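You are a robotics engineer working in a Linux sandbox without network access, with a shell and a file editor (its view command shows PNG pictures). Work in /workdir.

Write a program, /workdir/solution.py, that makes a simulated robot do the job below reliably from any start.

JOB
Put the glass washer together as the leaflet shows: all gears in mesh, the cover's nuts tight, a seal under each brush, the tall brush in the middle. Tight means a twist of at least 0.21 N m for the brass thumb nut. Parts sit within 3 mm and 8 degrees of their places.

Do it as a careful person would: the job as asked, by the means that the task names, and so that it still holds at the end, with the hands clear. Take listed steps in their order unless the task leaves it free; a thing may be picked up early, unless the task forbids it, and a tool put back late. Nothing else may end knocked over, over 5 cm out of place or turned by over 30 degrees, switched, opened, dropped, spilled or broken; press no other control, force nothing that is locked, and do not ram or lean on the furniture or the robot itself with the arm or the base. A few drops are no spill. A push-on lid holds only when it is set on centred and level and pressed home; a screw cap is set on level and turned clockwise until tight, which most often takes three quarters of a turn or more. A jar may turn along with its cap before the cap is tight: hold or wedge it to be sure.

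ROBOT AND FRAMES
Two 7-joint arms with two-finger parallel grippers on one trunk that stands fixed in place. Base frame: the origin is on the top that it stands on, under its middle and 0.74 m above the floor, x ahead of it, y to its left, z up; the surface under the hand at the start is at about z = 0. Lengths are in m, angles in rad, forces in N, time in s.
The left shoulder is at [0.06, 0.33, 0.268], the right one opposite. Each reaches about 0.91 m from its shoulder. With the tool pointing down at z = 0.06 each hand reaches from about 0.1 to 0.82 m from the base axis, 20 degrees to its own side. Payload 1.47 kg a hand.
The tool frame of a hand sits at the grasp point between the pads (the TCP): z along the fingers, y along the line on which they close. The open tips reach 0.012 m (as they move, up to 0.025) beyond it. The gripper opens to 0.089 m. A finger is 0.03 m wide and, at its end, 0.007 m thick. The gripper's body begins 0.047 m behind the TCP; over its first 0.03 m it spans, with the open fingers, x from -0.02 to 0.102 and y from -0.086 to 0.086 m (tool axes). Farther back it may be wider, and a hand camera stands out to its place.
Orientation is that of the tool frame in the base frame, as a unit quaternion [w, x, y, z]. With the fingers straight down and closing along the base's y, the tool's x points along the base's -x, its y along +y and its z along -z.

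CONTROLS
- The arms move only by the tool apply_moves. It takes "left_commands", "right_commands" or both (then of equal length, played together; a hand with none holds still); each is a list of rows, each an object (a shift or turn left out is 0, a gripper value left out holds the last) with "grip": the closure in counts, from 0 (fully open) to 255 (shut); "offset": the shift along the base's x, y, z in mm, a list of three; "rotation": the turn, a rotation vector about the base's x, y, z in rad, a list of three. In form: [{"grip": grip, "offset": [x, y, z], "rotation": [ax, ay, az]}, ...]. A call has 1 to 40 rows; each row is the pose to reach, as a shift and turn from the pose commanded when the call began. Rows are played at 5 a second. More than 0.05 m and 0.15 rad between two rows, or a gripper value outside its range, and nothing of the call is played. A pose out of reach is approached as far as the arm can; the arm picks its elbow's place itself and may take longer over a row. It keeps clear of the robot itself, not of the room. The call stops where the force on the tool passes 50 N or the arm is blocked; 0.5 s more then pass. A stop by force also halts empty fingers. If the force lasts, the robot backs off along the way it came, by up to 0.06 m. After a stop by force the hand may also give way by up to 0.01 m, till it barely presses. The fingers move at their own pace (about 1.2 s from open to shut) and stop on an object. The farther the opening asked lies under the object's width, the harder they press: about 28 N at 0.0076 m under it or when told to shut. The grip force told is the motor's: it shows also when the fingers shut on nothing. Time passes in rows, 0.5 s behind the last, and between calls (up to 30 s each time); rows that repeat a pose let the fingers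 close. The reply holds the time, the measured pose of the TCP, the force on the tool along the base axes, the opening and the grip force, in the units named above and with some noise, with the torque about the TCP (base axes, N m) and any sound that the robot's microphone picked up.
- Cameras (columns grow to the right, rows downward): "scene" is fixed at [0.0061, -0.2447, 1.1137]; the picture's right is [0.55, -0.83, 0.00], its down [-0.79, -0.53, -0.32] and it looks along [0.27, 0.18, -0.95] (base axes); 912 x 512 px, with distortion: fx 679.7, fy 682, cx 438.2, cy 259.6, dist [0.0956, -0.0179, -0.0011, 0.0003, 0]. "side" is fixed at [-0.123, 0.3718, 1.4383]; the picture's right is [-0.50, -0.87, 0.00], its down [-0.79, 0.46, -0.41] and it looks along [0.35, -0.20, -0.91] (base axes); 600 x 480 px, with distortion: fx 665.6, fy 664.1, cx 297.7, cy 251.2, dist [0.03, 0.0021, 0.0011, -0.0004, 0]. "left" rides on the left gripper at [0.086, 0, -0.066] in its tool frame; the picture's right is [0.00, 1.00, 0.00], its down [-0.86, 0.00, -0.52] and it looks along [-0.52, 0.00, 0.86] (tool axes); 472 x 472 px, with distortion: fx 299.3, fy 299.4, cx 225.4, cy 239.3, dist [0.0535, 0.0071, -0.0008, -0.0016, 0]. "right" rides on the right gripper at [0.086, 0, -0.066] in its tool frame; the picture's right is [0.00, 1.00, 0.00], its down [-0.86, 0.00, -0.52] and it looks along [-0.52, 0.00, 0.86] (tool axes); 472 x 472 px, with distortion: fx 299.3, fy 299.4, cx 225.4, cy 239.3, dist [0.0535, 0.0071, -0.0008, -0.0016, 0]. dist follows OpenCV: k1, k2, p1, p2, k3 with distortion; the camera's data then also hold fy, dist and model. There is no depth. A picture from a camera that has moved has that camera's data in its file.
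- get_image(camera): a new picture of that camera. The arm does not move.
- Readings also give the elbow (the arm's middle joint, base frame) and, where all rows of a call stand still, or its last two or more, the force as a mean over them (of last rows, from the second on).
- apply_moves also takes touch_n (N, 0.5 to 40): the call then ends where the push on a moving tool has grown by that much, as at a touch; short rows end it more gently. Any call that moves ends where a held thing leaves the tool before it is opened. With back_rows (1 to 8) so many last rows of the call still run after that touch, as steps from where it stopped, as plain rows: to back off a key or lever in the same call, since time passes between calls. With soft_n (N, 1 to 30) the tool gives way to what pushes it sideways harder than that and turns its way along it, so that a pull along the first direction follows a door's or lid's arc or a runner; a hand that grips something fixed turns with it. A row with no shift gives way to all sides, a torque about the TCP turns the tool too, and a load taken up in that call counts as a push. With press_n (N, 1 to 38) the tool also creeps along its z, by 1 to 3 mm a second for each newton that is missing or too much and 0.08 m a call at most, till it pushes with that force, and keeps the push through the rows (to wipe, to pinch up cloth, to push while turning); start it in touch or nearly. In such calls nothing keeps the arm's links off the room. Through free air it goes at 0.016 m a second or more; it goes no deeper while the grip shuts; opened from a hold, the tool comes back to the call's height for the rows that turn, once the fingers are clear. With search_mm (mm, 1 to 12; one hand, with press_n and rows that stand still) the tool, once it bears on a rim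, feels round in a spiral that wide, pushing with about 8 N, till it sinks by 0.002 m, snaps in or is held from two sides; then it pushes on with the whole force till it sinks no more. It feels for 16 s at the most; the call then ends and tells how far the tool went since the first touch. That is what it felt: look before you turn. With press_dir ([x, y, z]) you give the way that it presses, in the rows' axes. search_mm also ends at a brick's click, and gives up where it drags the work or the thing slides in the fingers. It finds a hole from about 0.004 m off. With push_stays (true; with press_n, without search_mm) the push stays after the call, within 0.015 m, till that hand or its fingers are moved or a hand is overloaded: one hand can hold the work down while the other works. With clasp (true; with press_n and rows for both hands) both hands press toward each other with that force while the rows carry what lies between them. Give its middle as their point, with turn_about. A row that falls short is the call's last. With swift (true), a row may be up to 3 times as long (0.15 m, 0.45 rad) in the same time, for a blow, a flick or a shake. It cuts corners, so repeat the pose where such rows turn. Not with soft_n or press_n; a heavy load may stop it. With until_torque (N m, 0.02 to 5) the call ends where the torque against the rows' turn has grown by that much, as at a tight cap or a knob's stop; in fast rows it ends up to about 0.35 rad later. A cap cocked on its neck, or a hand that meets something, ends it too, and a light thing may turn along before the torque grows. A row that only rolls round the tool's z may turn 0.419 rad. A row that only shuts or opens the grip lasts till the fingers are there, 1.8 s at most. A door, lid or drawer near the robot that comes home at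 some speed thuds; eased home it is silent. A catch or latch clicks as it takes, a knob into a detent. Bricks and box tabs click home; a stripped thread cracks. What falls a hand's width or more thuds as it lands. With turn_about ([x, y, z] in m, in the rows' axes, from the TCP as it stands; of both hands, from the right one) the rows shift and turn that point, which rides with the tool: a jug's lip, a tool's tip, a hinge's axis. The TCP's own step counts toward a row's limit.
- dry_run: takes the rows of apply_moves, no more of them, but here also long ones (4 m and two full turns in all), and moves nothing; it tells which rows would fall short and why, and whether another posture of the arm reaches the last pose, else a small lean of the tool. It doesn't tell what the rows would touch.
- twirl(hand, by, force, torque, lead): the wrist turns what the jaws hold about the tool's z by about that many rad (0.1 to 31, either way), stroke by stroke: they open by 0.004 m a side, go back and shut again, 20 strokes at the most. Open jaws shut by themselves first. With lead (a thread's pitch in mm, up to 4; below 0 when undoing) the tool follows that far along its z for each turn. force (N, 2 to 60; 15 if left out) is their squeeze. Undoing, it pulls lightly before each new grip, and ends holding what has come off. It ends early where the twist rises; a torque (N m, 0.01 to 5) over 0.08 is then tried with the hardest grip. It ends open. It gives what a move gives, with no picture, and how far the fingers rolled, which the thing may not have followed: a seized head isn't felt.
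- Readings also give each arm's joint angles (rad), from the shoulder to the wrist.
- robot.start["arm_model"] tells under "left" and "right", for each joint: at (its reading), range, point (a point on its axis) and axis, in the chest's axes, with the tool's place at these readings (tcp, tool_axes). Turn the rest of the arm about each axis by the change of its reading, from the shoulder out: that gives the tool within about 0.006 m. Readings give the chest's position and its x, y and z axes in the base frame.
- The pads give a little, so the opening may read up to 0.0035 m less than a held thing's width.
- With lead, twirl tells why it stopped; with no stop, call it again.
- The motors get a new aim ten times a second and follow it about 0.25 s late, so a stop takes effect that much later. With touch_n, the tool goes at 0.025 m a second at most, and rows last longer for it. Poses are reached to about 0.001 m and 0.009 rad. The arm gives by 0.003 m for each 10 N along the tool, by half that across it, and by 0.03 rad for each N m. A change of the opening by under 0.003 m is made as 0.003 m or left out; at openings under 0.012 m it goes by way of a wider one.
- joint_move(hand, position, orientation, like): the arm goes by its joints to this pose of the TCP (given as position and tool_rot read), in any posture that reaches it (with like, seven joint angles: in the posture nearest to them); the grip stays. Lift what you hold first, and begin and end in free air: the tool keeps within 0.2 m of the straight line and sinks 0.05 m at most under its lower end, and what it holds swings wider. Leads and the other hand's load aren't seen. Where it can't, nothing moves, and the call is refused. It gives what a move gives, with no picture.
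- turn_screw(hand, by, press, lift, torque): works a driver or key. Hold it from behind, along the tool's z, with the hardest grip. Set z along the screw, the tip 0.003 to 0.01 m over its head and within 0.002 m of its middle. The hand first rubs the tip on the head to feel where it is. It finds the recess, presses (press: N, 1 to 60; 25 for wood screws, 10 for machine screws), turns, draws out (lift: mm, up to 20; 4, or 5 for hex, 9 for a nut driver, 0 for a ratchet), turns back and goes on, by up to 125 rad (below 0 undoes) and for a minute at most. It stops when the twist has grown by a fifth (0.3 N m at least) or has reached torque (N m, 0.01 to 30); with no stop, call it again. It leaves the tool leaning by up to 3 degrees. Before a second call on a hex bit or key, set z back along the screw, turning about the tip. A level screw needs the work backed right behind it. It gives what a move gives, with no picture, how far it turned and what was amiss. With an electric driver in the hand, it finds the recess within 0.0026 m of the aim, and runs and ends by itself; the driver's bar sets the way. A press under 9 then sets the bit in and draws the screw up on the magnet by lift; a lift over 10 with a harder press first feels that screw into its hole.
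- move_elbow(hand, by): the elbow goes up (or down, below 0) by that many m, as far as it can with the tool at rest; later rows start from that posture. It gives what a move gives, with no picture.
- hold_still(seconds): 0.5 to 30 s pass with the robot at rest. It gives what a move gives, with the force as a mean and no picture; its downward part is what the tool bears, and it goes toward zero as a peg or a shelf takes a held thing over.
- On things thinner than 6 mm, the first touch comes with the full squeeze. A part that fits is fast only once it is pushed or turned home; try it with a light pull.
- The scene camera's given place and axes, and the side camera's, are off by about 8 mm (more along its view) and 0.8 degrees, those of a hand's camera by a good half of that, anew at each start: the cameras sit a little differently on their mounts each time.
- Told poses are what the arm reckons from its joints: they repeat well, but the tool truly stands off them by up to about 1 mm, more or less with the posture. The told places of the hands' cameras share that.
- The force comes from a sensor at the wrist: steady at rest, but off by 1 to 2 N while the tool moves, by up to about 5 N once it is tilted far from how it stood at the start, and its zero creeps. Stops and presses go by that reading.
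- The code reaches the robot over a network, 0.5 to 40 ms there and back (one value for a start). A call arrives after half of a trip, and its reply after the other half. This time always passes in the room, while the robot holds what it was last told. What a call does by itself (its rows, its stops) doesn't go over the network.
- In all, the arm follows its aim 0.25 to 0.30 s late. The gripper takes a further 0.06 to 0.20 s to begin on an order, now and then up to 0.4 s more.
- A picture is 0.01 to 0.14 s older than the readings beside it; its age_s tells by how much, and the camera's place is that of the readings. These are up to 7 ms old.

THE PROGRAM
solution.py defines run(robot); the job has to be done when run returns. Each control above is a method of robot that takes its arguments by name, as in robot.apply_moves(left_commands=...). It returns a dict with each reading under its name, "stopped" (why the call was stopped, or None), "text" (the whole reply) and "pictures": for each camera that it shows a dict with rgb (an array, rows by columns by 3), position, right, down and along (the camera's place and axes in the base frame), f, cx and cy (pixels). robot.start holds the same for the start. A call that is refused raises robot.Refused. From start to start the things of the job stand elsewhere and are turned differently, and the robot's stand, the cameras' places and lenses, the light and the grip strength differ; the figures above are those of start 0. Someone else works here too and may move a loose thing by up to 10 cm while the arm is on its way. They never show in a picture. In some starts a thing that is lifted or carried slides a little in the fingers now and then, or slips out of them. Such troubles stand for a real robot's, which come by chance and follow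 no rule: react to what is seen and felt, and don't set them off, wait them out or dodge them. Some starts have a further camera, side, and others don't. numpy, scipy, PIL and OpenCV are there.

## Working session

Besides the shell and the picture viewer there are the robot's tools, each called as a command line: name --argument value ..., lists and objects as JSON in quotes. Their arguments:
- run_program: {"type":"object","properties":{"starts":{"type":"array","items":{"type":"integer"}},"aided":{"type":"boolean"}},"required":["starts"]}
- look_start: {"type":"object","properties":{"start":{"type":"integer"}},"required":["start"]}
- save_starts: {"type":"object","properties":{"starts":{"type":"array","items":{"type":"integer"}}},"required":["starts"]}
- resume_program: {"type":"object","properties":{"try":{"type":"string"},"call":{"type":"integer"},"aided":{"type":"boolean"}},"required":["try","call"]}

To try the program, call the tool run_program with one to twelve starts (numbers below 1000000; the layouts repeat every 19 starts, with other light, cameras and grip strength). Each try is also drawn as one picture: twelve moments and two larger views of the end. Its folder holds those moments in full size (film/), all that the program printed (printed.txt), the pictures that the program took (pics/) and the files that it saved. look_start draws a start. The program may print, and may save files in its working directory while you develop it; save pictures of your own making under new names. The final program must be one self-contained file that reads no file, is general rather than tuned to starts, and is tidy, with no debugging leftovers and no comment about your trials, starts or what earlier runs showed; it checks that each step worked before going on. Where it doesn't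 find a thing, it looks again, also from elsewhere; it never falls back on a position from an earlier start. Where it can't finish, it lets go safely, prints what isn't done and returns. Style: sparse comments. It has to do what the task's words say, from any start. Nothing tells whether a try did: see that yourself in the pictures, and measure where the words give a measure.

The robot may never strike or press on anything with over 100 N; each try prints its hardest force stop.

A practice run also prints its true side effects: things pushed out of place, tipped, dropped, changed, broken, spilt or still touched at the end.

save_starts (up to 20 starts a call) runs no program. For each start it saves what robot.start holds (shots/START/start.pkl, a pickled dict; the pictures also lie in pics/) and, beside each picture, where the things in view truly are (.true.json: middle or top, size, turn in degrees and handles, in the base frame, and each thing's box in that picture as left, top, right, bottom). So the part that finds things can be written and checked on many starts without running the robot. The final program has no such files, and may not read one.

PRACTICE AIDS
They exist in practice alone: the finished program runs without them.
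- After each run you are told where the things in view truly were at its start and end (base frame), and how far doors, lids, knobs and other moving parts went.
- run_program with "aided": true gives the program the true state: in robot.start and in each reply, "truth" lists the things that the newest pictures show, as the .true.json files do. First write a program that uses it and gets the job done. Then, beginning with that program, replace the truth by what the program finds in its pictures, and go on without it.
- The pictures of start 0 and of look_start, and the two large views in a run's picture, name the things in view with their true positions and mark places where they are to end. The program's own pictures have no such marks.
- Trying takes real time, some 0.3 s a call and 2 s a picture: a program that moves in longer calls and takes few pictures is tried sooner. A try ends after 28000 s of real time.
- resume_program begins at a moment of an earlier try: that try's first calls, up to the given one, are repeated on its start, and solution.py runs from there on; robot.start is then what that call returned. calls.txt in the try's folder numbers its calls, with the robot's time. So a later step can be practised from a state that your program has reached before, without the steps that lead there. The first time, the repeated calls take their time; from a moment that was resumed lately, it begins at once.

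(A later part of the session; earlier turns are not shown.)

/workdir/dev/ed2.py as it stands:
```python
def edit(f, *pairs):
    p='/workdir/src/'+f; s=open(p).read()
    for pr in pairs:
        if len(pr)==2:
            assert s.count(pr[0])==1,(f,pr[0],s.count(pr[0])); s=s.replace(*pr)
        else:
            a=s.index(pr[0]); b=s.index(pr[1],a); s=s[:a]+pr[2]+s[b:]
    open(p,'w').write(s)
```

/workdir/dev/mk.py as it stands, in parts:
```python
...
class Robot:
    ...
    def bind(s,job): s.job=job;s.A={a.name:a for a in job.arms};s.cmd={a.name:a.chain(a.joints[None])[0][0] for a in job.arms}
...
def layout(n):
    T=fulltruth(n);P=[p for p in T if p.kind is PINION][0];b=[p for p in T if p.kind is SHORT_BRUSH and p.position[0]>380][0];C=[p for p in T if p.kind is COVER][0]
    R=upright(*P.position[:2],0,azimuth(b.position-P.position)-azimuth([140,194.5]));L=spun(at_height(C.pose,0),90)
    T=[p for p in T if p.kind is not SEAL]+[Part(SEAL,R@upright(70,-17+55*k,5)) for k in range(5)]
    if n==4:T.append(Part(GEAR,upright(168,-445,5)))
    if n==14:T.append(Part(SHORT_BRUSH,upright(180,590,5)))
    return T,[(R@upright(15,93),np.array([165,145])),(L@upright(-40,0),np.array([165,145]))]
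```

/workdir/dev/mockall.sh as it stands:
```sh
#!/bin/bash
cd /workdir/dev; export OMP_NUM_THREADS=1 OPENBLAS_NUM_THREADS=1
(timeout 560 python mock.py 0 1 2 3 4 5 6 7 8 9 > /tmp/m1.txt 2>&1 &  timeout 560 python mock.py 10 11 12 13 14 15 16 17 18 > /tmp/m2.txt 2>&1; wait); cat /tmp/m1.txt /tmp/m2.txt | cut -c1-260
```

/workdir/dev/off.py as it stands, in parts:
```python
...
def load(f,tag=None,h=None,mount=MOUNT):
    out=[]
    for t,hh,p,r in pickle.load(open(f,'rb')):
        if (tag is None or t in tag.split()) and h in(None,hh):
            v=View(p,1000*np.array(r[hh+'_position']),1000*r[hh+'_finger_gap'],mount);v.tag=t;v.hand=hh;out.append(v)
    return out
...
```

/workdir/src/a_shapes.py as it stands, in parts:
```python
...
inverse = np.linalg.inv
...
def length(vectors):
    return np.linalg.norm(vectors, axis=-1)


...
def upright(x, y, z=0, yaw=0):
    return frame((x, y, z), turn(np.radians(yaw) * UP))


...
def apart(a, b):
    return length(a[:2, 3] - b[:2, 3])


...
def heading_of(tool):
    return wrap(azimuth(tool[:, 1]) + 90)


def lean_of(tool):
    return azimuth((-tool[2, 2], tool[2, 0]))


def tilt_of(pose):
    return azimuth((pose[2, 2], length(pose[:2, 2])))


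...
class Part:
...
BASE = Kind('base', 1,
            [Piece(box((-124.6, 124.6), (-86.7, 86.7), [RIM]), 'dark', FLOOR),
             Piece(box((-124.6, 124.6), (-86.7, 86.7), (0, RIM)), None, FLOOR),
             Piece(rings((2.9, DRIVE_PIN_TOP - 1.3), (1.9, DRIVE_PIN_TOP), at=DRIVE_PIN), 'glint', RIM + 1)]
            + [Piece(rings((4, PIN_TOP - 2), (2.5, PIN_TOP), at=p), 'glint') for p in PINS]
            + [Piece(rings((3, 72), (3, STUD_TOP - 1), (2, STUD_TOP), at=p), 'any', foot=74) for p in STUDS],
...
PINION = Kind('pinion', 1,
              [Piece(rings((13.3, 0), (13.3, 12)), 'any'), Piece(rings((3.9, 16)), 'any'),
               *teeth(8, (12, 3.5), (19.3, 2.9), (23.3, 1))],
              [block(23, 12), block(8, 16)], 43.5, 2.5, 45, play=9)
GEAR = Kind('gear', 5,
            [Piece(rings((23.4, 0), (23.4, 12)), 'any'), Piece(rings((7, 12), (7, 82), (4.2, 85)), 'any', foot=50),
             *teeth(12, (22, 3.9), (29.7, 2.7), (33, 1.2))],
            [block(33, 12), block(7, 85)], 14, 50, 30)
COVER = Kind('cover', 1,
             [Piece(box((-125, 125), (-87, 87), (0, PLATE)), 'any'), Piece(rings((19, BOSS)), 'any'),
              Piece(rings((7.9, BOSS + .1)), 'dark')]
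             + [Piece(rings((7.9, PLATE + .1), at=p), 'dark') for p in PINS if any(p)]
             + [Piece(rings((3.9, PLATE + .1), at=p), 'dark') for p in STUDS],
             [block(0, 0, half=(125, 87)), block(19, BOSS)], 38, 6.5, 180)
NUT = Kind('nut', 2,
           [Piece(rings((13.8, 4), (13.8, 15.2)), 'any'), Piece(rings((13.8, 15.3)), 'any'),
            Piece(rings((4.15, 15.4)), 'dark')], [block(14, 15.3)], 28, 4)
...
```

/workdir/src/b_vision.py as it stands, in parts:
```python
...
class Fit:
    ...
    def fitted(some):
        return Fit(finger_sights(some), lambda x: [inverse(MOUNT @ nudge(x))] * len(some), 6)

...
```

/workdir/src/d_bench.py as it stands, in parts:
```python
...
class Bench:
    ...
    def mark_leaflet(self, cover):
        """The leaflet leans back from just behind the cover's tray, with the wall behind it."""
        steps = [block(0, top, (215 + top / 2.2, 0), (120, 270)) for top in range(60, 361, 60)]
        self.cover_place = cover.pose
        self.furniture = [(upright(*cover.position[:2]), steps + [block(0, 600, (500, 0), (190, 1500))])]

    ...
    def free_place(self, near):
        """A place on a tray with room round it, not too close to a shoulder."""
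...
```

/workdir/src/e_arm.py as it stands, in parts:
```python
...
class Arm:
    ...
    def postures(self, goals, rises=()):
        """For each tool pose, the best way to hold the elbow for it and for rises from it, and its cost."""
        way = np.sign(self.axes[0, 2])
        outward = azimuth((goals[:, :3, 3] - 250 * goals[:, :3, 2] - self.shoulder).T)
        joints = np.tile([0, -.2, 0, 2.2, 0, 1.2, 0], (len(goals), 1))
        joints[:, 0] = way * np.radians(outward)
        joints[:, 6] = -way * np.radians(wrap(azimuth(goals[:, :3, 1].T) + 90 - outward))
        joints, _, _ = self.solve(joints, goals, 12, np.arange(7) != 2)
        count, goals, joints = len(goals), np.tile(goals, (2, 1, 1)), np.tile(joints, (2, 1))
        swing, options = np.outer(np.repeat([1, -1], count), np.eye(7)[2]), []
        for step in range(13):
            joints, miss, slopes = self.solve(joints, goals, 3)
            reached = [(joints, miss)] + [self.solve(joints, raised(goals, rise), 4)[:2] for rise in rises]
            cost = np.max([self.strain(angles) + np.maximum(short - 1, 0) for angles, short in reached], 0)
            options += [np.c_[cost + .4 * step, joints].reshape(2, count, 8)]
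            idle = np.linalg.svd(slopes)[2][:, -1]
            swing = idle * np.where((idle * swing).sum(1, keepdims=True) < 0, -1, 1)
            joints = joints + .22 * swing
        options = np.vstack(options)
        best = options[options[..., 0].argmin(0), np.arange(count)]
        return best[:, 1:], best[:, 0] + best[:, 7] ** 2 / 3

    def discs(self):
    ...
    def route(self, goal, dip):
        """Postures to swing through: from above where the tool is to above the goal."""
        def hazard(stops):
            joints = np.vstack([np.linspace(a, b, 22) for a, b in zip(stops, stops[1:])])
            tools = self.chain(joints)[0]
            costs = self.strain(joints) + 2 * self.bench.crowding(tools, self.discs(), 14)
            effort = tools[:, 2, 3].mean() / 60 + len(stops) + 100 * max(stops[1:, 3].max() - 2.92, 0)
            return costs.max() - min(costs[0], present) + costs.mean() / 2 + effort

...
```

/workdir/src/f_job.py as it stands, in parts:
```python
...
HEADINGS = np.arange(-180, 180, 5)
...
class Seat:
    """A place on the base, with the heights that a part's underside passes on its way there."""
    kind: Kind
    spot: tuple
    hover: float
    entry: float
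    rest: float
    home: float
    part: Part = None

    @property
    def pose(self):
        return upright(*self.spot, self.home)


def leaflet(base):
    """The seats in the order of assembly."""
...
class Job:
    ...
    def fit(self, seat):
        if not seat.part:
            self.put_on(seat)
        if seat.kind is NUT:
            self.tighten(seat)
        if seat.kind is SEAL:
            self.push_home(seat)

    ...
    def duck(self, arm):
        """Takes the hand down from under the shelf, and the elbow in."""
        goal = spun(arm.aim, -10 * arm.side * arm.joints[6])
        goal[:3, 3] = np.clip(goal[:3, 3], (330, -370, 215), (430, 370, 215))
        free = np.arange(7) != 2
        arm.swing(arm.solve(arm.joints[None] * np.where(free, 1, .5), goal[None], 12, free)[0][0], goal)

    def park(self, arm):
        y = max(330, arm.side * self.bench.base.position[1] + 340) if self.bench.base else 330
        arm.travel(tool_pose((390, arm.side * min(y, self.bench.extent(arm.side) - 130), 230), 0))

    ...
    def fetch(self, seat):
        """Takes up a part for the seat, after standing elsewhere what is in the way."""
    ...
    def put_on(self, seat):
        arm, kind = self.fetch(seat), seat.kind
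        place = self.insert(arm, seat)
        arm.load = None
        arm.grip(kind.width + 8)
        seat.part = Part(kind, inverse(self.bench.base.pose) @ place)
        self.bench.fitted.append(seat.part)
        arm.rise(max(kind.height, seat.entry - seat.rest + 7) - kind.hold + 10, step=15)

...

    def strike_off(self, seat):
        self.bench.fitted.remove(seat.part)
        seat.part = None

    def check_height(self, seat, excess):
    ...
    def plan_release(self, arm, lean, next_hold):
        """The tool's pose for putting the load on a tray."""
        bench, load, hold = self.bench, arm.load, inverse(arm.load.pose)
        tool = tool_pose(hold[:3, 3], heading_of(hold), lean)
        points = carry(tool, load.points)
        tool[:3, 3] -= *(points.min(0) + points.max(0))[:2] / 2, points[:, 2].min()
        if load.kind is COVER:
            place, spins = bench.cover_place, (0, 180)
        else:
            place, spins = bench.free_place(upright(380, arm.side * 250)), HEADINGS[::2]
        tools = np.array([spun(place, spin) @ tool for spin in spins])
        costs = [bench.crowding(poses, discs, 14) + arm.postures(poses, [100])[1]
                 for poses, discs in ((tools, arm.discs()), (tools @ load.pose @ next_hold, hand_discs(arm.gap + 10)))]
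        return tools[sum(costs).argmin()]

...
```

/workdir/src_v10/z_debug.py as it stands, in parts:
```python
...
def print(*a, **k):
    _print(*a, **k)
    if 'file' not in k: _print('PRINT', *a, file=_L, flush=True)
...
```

```bash
cd /workdir/dev && python - <<'E'
from ed2 import *
edit('e_arm.py',
("""            joints = np.vstack([np.linspace(a, b, 22) for a, b in zip(stops, stops[1:])])
""","""            joints = np.vstack([np.linspace(a, b, max(22, int(14 * length(b - a)))) for a, b in zip(stops, stops[1:])])
"""),
("""        return best[:, 1:], best[:, 0] + best[:, 7] ** 2 / 3
""","""        return best[:, 1:], best[:, 0] + 15 * np.maximum(abs(best[:, 5]) - 1.4, 0) + best[:, 7] ** 2 / 3
"""))
edit('f_job.py',
("""        if load.kind is COVER:
            place, spins = bench.cover_place, (0, 180)
        else:
            place, spins = bench.free_place(upright(380, arm.side * 250)), HEADINGS[::2]
""","""        place, spins = bench.cover_place, (0, 180)
        if load.kind is not COVER:
            place, spins = bench.free_place(place if load.kind is NUT else upright(380, arm.side * 250)), HEADINGS[::2]
"""),
("""        if not seat.part:
            self.put_on(seat)
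""","""        if seat.kind is NUT and not seat.part:
            self.adopt(seat)
        if not seat.part:
            self.put_on(seat)
"""),
("""        seat.part = Part(kind, inverse(self.bench.base.pose) @ place)
        self.bench.fitted.append(seat.part)
""","""        self.tick_off(seat, inverse(self.bench.base.pose) @ place)
"""),
("""    def strike_off(self, seat):
        self.bench.fitted.remove(seat.part)
        seat.part = None
""","""    def tick_off(self, seat, pose):
        seat.part = Part(seat.kind, pose)
        self.bench.fitted.append(seat.part)

    def strike_off(self, seat):
        self.bench.fitted.remove(seat.part)
        seat.part, seat.failed = None, True

    def adopt(self, seat):
        \"\"\"Leaves a nut that fell onto its stud there, as the thread may have caught.\"\"\"
        place = self.bench.base.pose @ seat.pose
        nuts = [part for part in self.bench.loose if part.kind is NUT and apart(part.pose, place) < 10]
        if nuts and not seat.failed:
            self.bench.loose.remove(nuts[0])
            self.tick_off(seat, seat.pose)
"""),
("""    part: Part = None
""","""    part: Part = None
    failed: bool = False
"""))
E
cat > /tmp/t.py <<'E'
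from mk import *
for n in range(int(sys.argv[1]),19,2):
    T,trays=layout(n);r=Robot(n);job=Job(r);r.bind(job);b=job.bench
    b.trays=trays;b.base=[p for p in T if p.kind is BASE][0];b.loose=[p for p in T if p.kind not in (BASE,GEAR,PINION,COVER)]
    b.mark_leaflet([p for p in T if p.kind is COVER][0]);seats=leaflet(b.base)
    for s in seats[:7]: b.fitted.append(Part(s.kind,s.pose))
    job.to_do=seats[7:]
    for a in job.arms: job.duck(a);job.park(a)
    job.inspect=lambda v,p:True;Arm.look=lambda a:None
    pr=job.plan_rescue;log=[];H=[];Q=[]
    def f(a,p):
        x=pr(a,p);log.append('%s%.0f(%.0f h%.0f)'%(a.name[0],x[0],lean_of(p.pose@x[1]),heading_of(p.pose@x[1])));return x
    job.plan_rescue=f
    for a in job.arms:
        def rt(g,d,route=a.route,a=a):
            x=route(g,d);H.append('%.0f%s'%(x[1],'v'*(len(x[0])>2)));return x
        a.route=rt
    vis=r.visit
    def visit(h,q): Q.append(q);vis(h,q)
    r.visit=visit;r.worst=(0,'')
    try: job.fetch(job.to_do[0])
    except Trouble as t: log.append(str(t)[-11:])
    Q=np.vstack(Q);print(n,' '.join(dict.fromkeys(log)),'H',*H,'q3/q5',abs(Q[:,[2,4]]).max(0),'q6',Q[:,5].min().round(1),'st',r.worst[0],round(tilt_of(b.loose[-1].pose)),flush=True)
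E
(./py 0 < /tmp/t.py & ./py 1 < /tmp/t.py; wait) | sort -n
```

```text
  unreachable [365.98 307.48 204.59] [8.12]
  unreachable [391.98 338.52 131.54] [32.49]
  unreachable [405.   319.9  140.09] [23.54]
  unreachable [405.77 355.55 138.52] [26.26]
  unreachable [406.  324.9 120.8] [25.17]
  unreachable [415.   307.   144.27] [18.24]
  unreachable [417.11 345.28 155.27] [27.33]
  unreachable [424.   332.1  124.74] [40.2]
0 l34(55 h60) l7(52 h60) upside down H 5 22v 10v 4 3 4 3 q3/q5 [0.47 1.42] q6 0.5 st 15 0
1 l34(55 h-114) l7(-32 h126) upside down H 5 22v 16v 5 4 4 3 q3/q5 [0.94 1.34] q6 0.5 st 16 0
2 l34(55 h55) l7(-32 h125) upside down H 5 22v 16v 4 4 4 3 q3/q5 [0.94 1.5 ] q6 0.5 st 24 0
3 r49(55 h45) r46(55 h50) upside down H 5 8 4 q3/q5 [0.32 2.43] q6 0.4 st 0 180
4 l33(55 h56) l7(52 h56) upside down H 5 6v 9v 4 3 4 3 q3/q5 [0.01 1.25] q6 0.4 st 3 0
5 l33(55 h56) l7(52 h56) upside down H 5 6v 33v 4 3 3 3 q3/q5 [1.45 1.16] q6 0.5 st 25 0
6 r46(55 h135) r31(55 h30) upside down H 5 4 12 q3/q5 [0.03 0.72] q6 -1.3 st 0 180
7 r48(55 h40) l27(42 h-89) cannot rise H 5 6 21v 12v q3/q5 [0.14 2.37] q6 0.5 st 14 117
8 l34(55 h114) l7(52 h-56) upside down H 5 22v 12v 4 4 4 3 q3/q5 [0.47 1.41] q6 0.5 st 18 0
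9 r31(55 h20) r45(55 h135) upside down H 5 9 5 q3/q5 [0.07 0.67] q6 -1.3 st 0 180
10 r45(55 h20) r45(55 h135) upside down H 5 32v 69v q3/q5 [2.55 1.47] q6 -1.6 st 54 180
11 r46(55 h135) l25(-27 h134) cannot rise H 5 6 21v 11v q3/q5 [0.48 0.62] q6 0.5 st 14 102
12 r31(55 h20) r45(55 h135) upside down H 5 13 5 q3/q5 [0.12 0.66] q6 -1.3 st 2 180
13 r40(55 h25) r41(55 h30) upside down H 5 31 6 q3/q5 [2.75 1.63] q6 -1.6 st 23 180
14 r46(55 h0) r31(55 h30) upside down H 5 4 23v q3/q5 [1.47 2.18] q6 -1.4 st 5 180
15 l34(55 h115) l7(52 h55) upside down H 5 13v 8v 4 4 4 3 q3/q5 [0.47 1.28] q6 0.5 st 18 0
16 l33(55 h55) l7(52 h-115) upside down H 5 7v 37v 4 3 4 3 q3/q5 [1.09 1.19] q6 0.5 st 28 0
17 l34(55 h-61) cannot rise H 5 22v 13v q3/q5 [0.1 0.1] q6 0.5 st 15 180
18 r31(55 h25) r49(55 h45) upside down H 5 4 6 q3/q5 [0.05 2.44] q6 -1.2 st 0 180
```

```bash
cd /workdir/dev && python - <<'E'
from ed2 import *
edit('f_job.py',("bench.free_place(place if load.kind is NUT else upright(380, arm.side * 250))","bench.free_place(upright(380, arm.side * 250))"))
E
sed -i "s/round(tilt_of(b.loose\[-1\].pose)),flush/round(tilt_of(b.loose[-1].pose)),b.loose[-1].position[:2].round(),flush/" /tmp/t.py; cp /tmp/t.py flipmock.py
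(./py 0 < /tmp/t.py & ./py 1 < /tmp/t.py; wait) | sort -n | sed 's/ upside down//'
```

```text
0 r33(55 h118) r15(-32 h128) H 5 5 4 3 5 3 q3/q5 [1.1  0.95] q6 0.5 st 4 0 [ 270. -212.]
1 r34(55 h126) r7(-32 h126) H 5 5 4 3 4 3 q3/q5 [1.34 1.2 ] q6 0.5 st 2 0 [ 271. -242.]
2 r34(55 h123) r7(-32 h133) H 5 5 4 3 4 3 q3/q5 [1.09 0.92] q6 0.5 st 0 0 [ 281. -246.]
3 r33(55 h-86) r19(52 h74) H 5 4 4 3 4 4 q3/q5 [0.3  1.25] q6 0.4 st 0 0 [ 334. -257.]
4 l37(55 h36) l7(-32 h116) H 5 6v 9v 5 5 4 3 q3/q5 [1.48 1.67] q6 0.4 st 3 0 [393. 258.]
5 r33(55 h-103) r7(-32 h-123) H 5 4 4 3 5 3 q3/q5 [0.13 1.15] q6 0.4 st 2 0 [ 309. -396.]
6 r33(55 h-60) r7(-32 h-60) H 5 4 4 3 3 3 q3/q5 [0.32 0.93] q6 0.4 st 2 0 [ 273. -181.]
7 r33(55 h-68) r7(-32 h-57) H 5 4 4 3 4 3 q3/q5 [0.02 1.07] q6 0.4 st 4 0 [ 321. -257.]
8 r33(55 h123) r7(-32 h134) H 5 4 4 3 4 3 q3/q5 [0.47 0.93] q6 0.4 st 3 0 [ 293. -236.]
9 r33(55 h125) r7(52 h-54) H 5 4 4 3 4 3 q3/q5 [0.32 0.82] q6 0.4 st 0 0 [ 272. -179.]
10 r34(55 h169) r7(-32 h129) H 5 5 4 3 4 3 q3/q5 [1.52 1.49] q6 0.5 st 0 0 [ 227. -194.]
11 r34(55 h121) r7(-32 h121) H 5 5 4 3 4 3 q3/q5 [1.34 1.2 ] q6 0.5 st 4 0 [ 270. -244.]
12 r33(55 h119) r7(-32 h129) H 5 4 4 3 4 3 q3/q5 [0.16 1.07] q6 0.4 st 4 0 [ 261. -149.]
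13 r33(55 h162) r24(47 h123) H 5 4 4 91 3 4 3 q3/q5 [0.63 1.  ] q6 0.4 st 0 17 [ 214. -133.]
14 r33(55 h125) r7(-32 h-55) H 5 4 4 3 4 3 q3/q5 [0.48 1.12] q6 0.4 st 5 0 [ 226. -122.]
15 l38(55 h-20) l17(-32 h-80) H 5 6v 10v 39v 8 4 4 q3/q5 [2.41 1.53] q6 -1.5 st 30 0 [384. 249.]
16 r33(55 h-140) r7(52 h-140) H 5 4 4 4 4 3 q3/q5 [0.03 1.03] q6 0.4 st 0 0 [ 276. -486.]
17 r34(55 h120) r7(-32 h130) H 5 5 4 3 4 3 q3/q5 [1.23 1.06] q6 0.5 st 3 0 [ 276. -253.]
18 r33(55 h-58) r7(-32 h-58) H 5 4 4 3 4 3 q3/q5 [0.01 0.93] q6 0.4 st 0 0 [ 300. -223.]
```

```bash
cd /workdir/dev; awk '/^[0-9]/{n=$1} /DROP/{on=1} on&&/MEASURE.*cover|PLAN.*cover|FALLEN/{print n,$0}' ../runs/034_start249/log.txt | grep -v None | sed -E 's/ +/ /g' | cut -c1-100 | head -9; ./mockall.sh | sort -n | cut -c1-130
```

```text
231 FALLEN cover [274. 16. 88.] share 90 [272.6 15.84 76.63] 0 62 
231 PLAN left cover [272.56 15.76 66.28] 19.1 -15
236 MEASURE 237 cover slack 6 [274.47 18.18 66.28] moved [1.91 2.42] -0.64 share 0.46
236 MEASURE 237 cover slack 18 [274.65 18.32 66.28] moved [2.09 2.56] -0.99 share 0.45
236 MEASURE 237 cover slack 10 [273.85 18.04 66.28] moved [-0.62 -0.14] 0.66 share 0.51
236 MEASURE 237 cover slack 10 [276.07 14.96 70.28] moved [ 1.59 -3.22] 0.81 share 0.56
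236 MEASURE 237 cover slack 10 [281.29 19.29 62.28] moved [6.82 1.12] 0.63 share 0.54
0  rSE(388,-402)h53/15:19 !18v
1  rNU(469,-288)h-120/0:10 rSE(387,-158)h-179/0:15 rSE(408,-377)h60/15:18 !17v
2  st80..-130r(170,6)h85,q0.0 rNU(477,-300)h-50/0:9 rSE(412,-387)h58/15:18 !16v
3  rNU(522,-194)h-50/0:9 rSE(460,-281)h59/15:18 rTA(528,-266)h30/40:23 !15v
4  rSE(336,-456)h54/15:19 !16v
5 (4, 'r', 'tall brush') rNU(501,-381)h-120/0:10 rSE(416,-253)h-173/0:18 rSE(442,-471)h61/15:19 rTA(510,-452)h30/40:15 !23v
6  st50..-130r(288,252)h66,q-0.0 rNU(466,-169)h-125/0:13 rSE(397,-252)h55/15:22 !17 !17v
7  !15v !61v !14v rNU(514,-257)h-50/0:10 st130..0r(491,50)h49,q-0.6 rSE(448,-343)h57/15:18 !16v
8  rSE(425,-395)h58/15:18 !18v
9 (9, 'r', 'tall brush') rNU(466,-204)h-125/0:12 st10..-130r(171,158)h52,q0.4 rSE(397,-288)h60/15:20 !18v
10 (5, 'r', 'nut') rPI(279,-326)h-23/0:18 st90..-130r(146,30)h65,q-0.0 rSE(348,-344)h58/15:25 !20v
11  rNU(464,-305)h-125/0:9 rSE(392,-169)h-178/0:11 rSE(397,-389)h56/15:19 !16v
12 (9, 'r', 'tall brush') st10..-130r(209,132)h84,q0.0 rSE(382,-298)h59/15:23 !19v
13 (16, 'l', 'short brush') rPI(272,-279)h-20/0:16 st10..-130r(148,100)h63,q1.2 rNU(408,-207)h-50/0:10 rSE(342,-293)h57/15:28 !25v
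14  st60..-130r(294,249)h64,q0.0 rNU(419,-168)h-55/0:11 rSE(350,-31)h-60/15:19 rSE(349,-251)h54/15:29 !27
15  rPI(290,-371)h71/0:17 rNU(425,-296)h65/-15:23 !23v st70..-130r(130,11)h80,q0.0 rSE(360,-383)h63/15:20 !15v
16  rNU(469,-418)h-55/0:10 rSE(399,-501)h54/15:18 !18v
17  rNU(469,-318)h-55/0:10 rSE(399,-401)h54/15:19 !15v
18  rNU(492,-205)h-125/0:10 rSE(426,-290)h57/15:19 rTA(495,-277)h30/40:13
```

```bash
cd /workdir && ls && cat dev/mockall.sh && wc -l src/*.py && diff -u src_v10/e_arm.py src/e_arm.py
```

```text
dev
pics
runs
shots
solution.py
solution_v10.py
src
src_toppled_wip
src_v1
src_v10
src_v2
src_v3
src_v4
src_v5
src_v6
src_v7
src_v8
src_v9
start0
#!/bin/bash
cd /workdir/dev; export OMP_NUM_THREADS=1 OPENBLAS_NUM_THREADS=1
(timeout 560 python mock.py 0 1 2 3 4 5 6 7 8 9 > /tmp/m1.txt 2>&1 &  timeout 560 python mock.py 10 11 12 13 14 15 16 17 18 > /tmp/m2.txt 2>&1; wait); cat /tmp/m1.txt /tmp/m2.txt | cut -c1-260
  283 src/a_shapes.py
  252 src/b_vision.py
  253 src/c_find.py
  106 src/d_bench.py
  269 src/e_arm.py
  617 src/f_job.py
   45 src/z_debug.py
 1825 total
--- src_v10/e_arm.py	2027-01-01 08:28:25.891480501 +0000
+++ src/e_arm.py	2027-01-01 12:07:04.987320151 +0000
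@@ -100,7 +100,7 @@
             joints = joints + .22 * swing
         options = np.vstack(options)
         best = options[options[..., 0].argmin(0), np.arange(count)]
-        return best[:, 1:], best[:, 0] + best[:, 7] ** 2 / 3
+        return best[:, 1:], best[:, 0] + 15 * np.maximum(abs(best[:, 5]) - 1.4, 0) + best[:, 7] ** 2 / 3
 
     def discs(self):
         discs = hand_discs(self.gap)
@@ -113,7 +113,7 @@
     def route(self, goal, dip):
         """Postures to swing through: from above where the tool is to above the goal."""
         def hazard(stops):
-            joints = np.vstack([np.linspace(a, b, 22) for a, b in zip(stops, stops[1:])])
+            joints = np.vstack([np.linspace(a, b, max(22, int(14 * length(b - a)))) for a, b in zip(stops, stops[1:])])
             tools = self.chain(joints)[0]
             costs = self.strain(joints) + 2 * self.bench.crowding(tools, self.discs(), 14)
             effort = tools[:, 2, 3].mean() / 60 + len(stops) + 100 * max(stops[1:, 3].max() - 2.92, 0)
@@ -122,7 +122,7 @@
         present = self.strain(self.joints[None])[0]
         posture, awkward = self.postures(goal[None], (-dip, np.clip(240 - goal[2, 3], 0, 80)))
         if self.margin(self.solve(posture, raised(goal, -dip)[None], 4)[0])[0] < .02 or awkward[0] > 70:
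-            raise Trouble(f'the {self.name} arm cannot reach there')
+            raise Refusal(f'the {self.name} arm cannot reach there')
         ends = np.vstack([self.joints, posture])
         heights = range(70, 390, 20)
         lifts = np.array([at_height(end, max(z, end[2, 3])) for z in heights for end in (self.pose, goal)])
@@ -244,7 +244,7 @@
         """Goes to a pose, in a posture from which the tool can sink by the dip."""
         stops, hazard = self.route(goal, dip)
         if hazard > 85:
-            raise Trouble(f'the {self.name} arm has no clear way')
+            raise Refusal(f'the {self.name} arm has no clear way')
         tools = self.chain(stops)[0]
         tools[-1] = at_height(goal, max(tools[-1, 2, 3] - 1, goal[2, 3]))
         if tools[0, 2, 3] > self.pose[2, 3] + 3:
```

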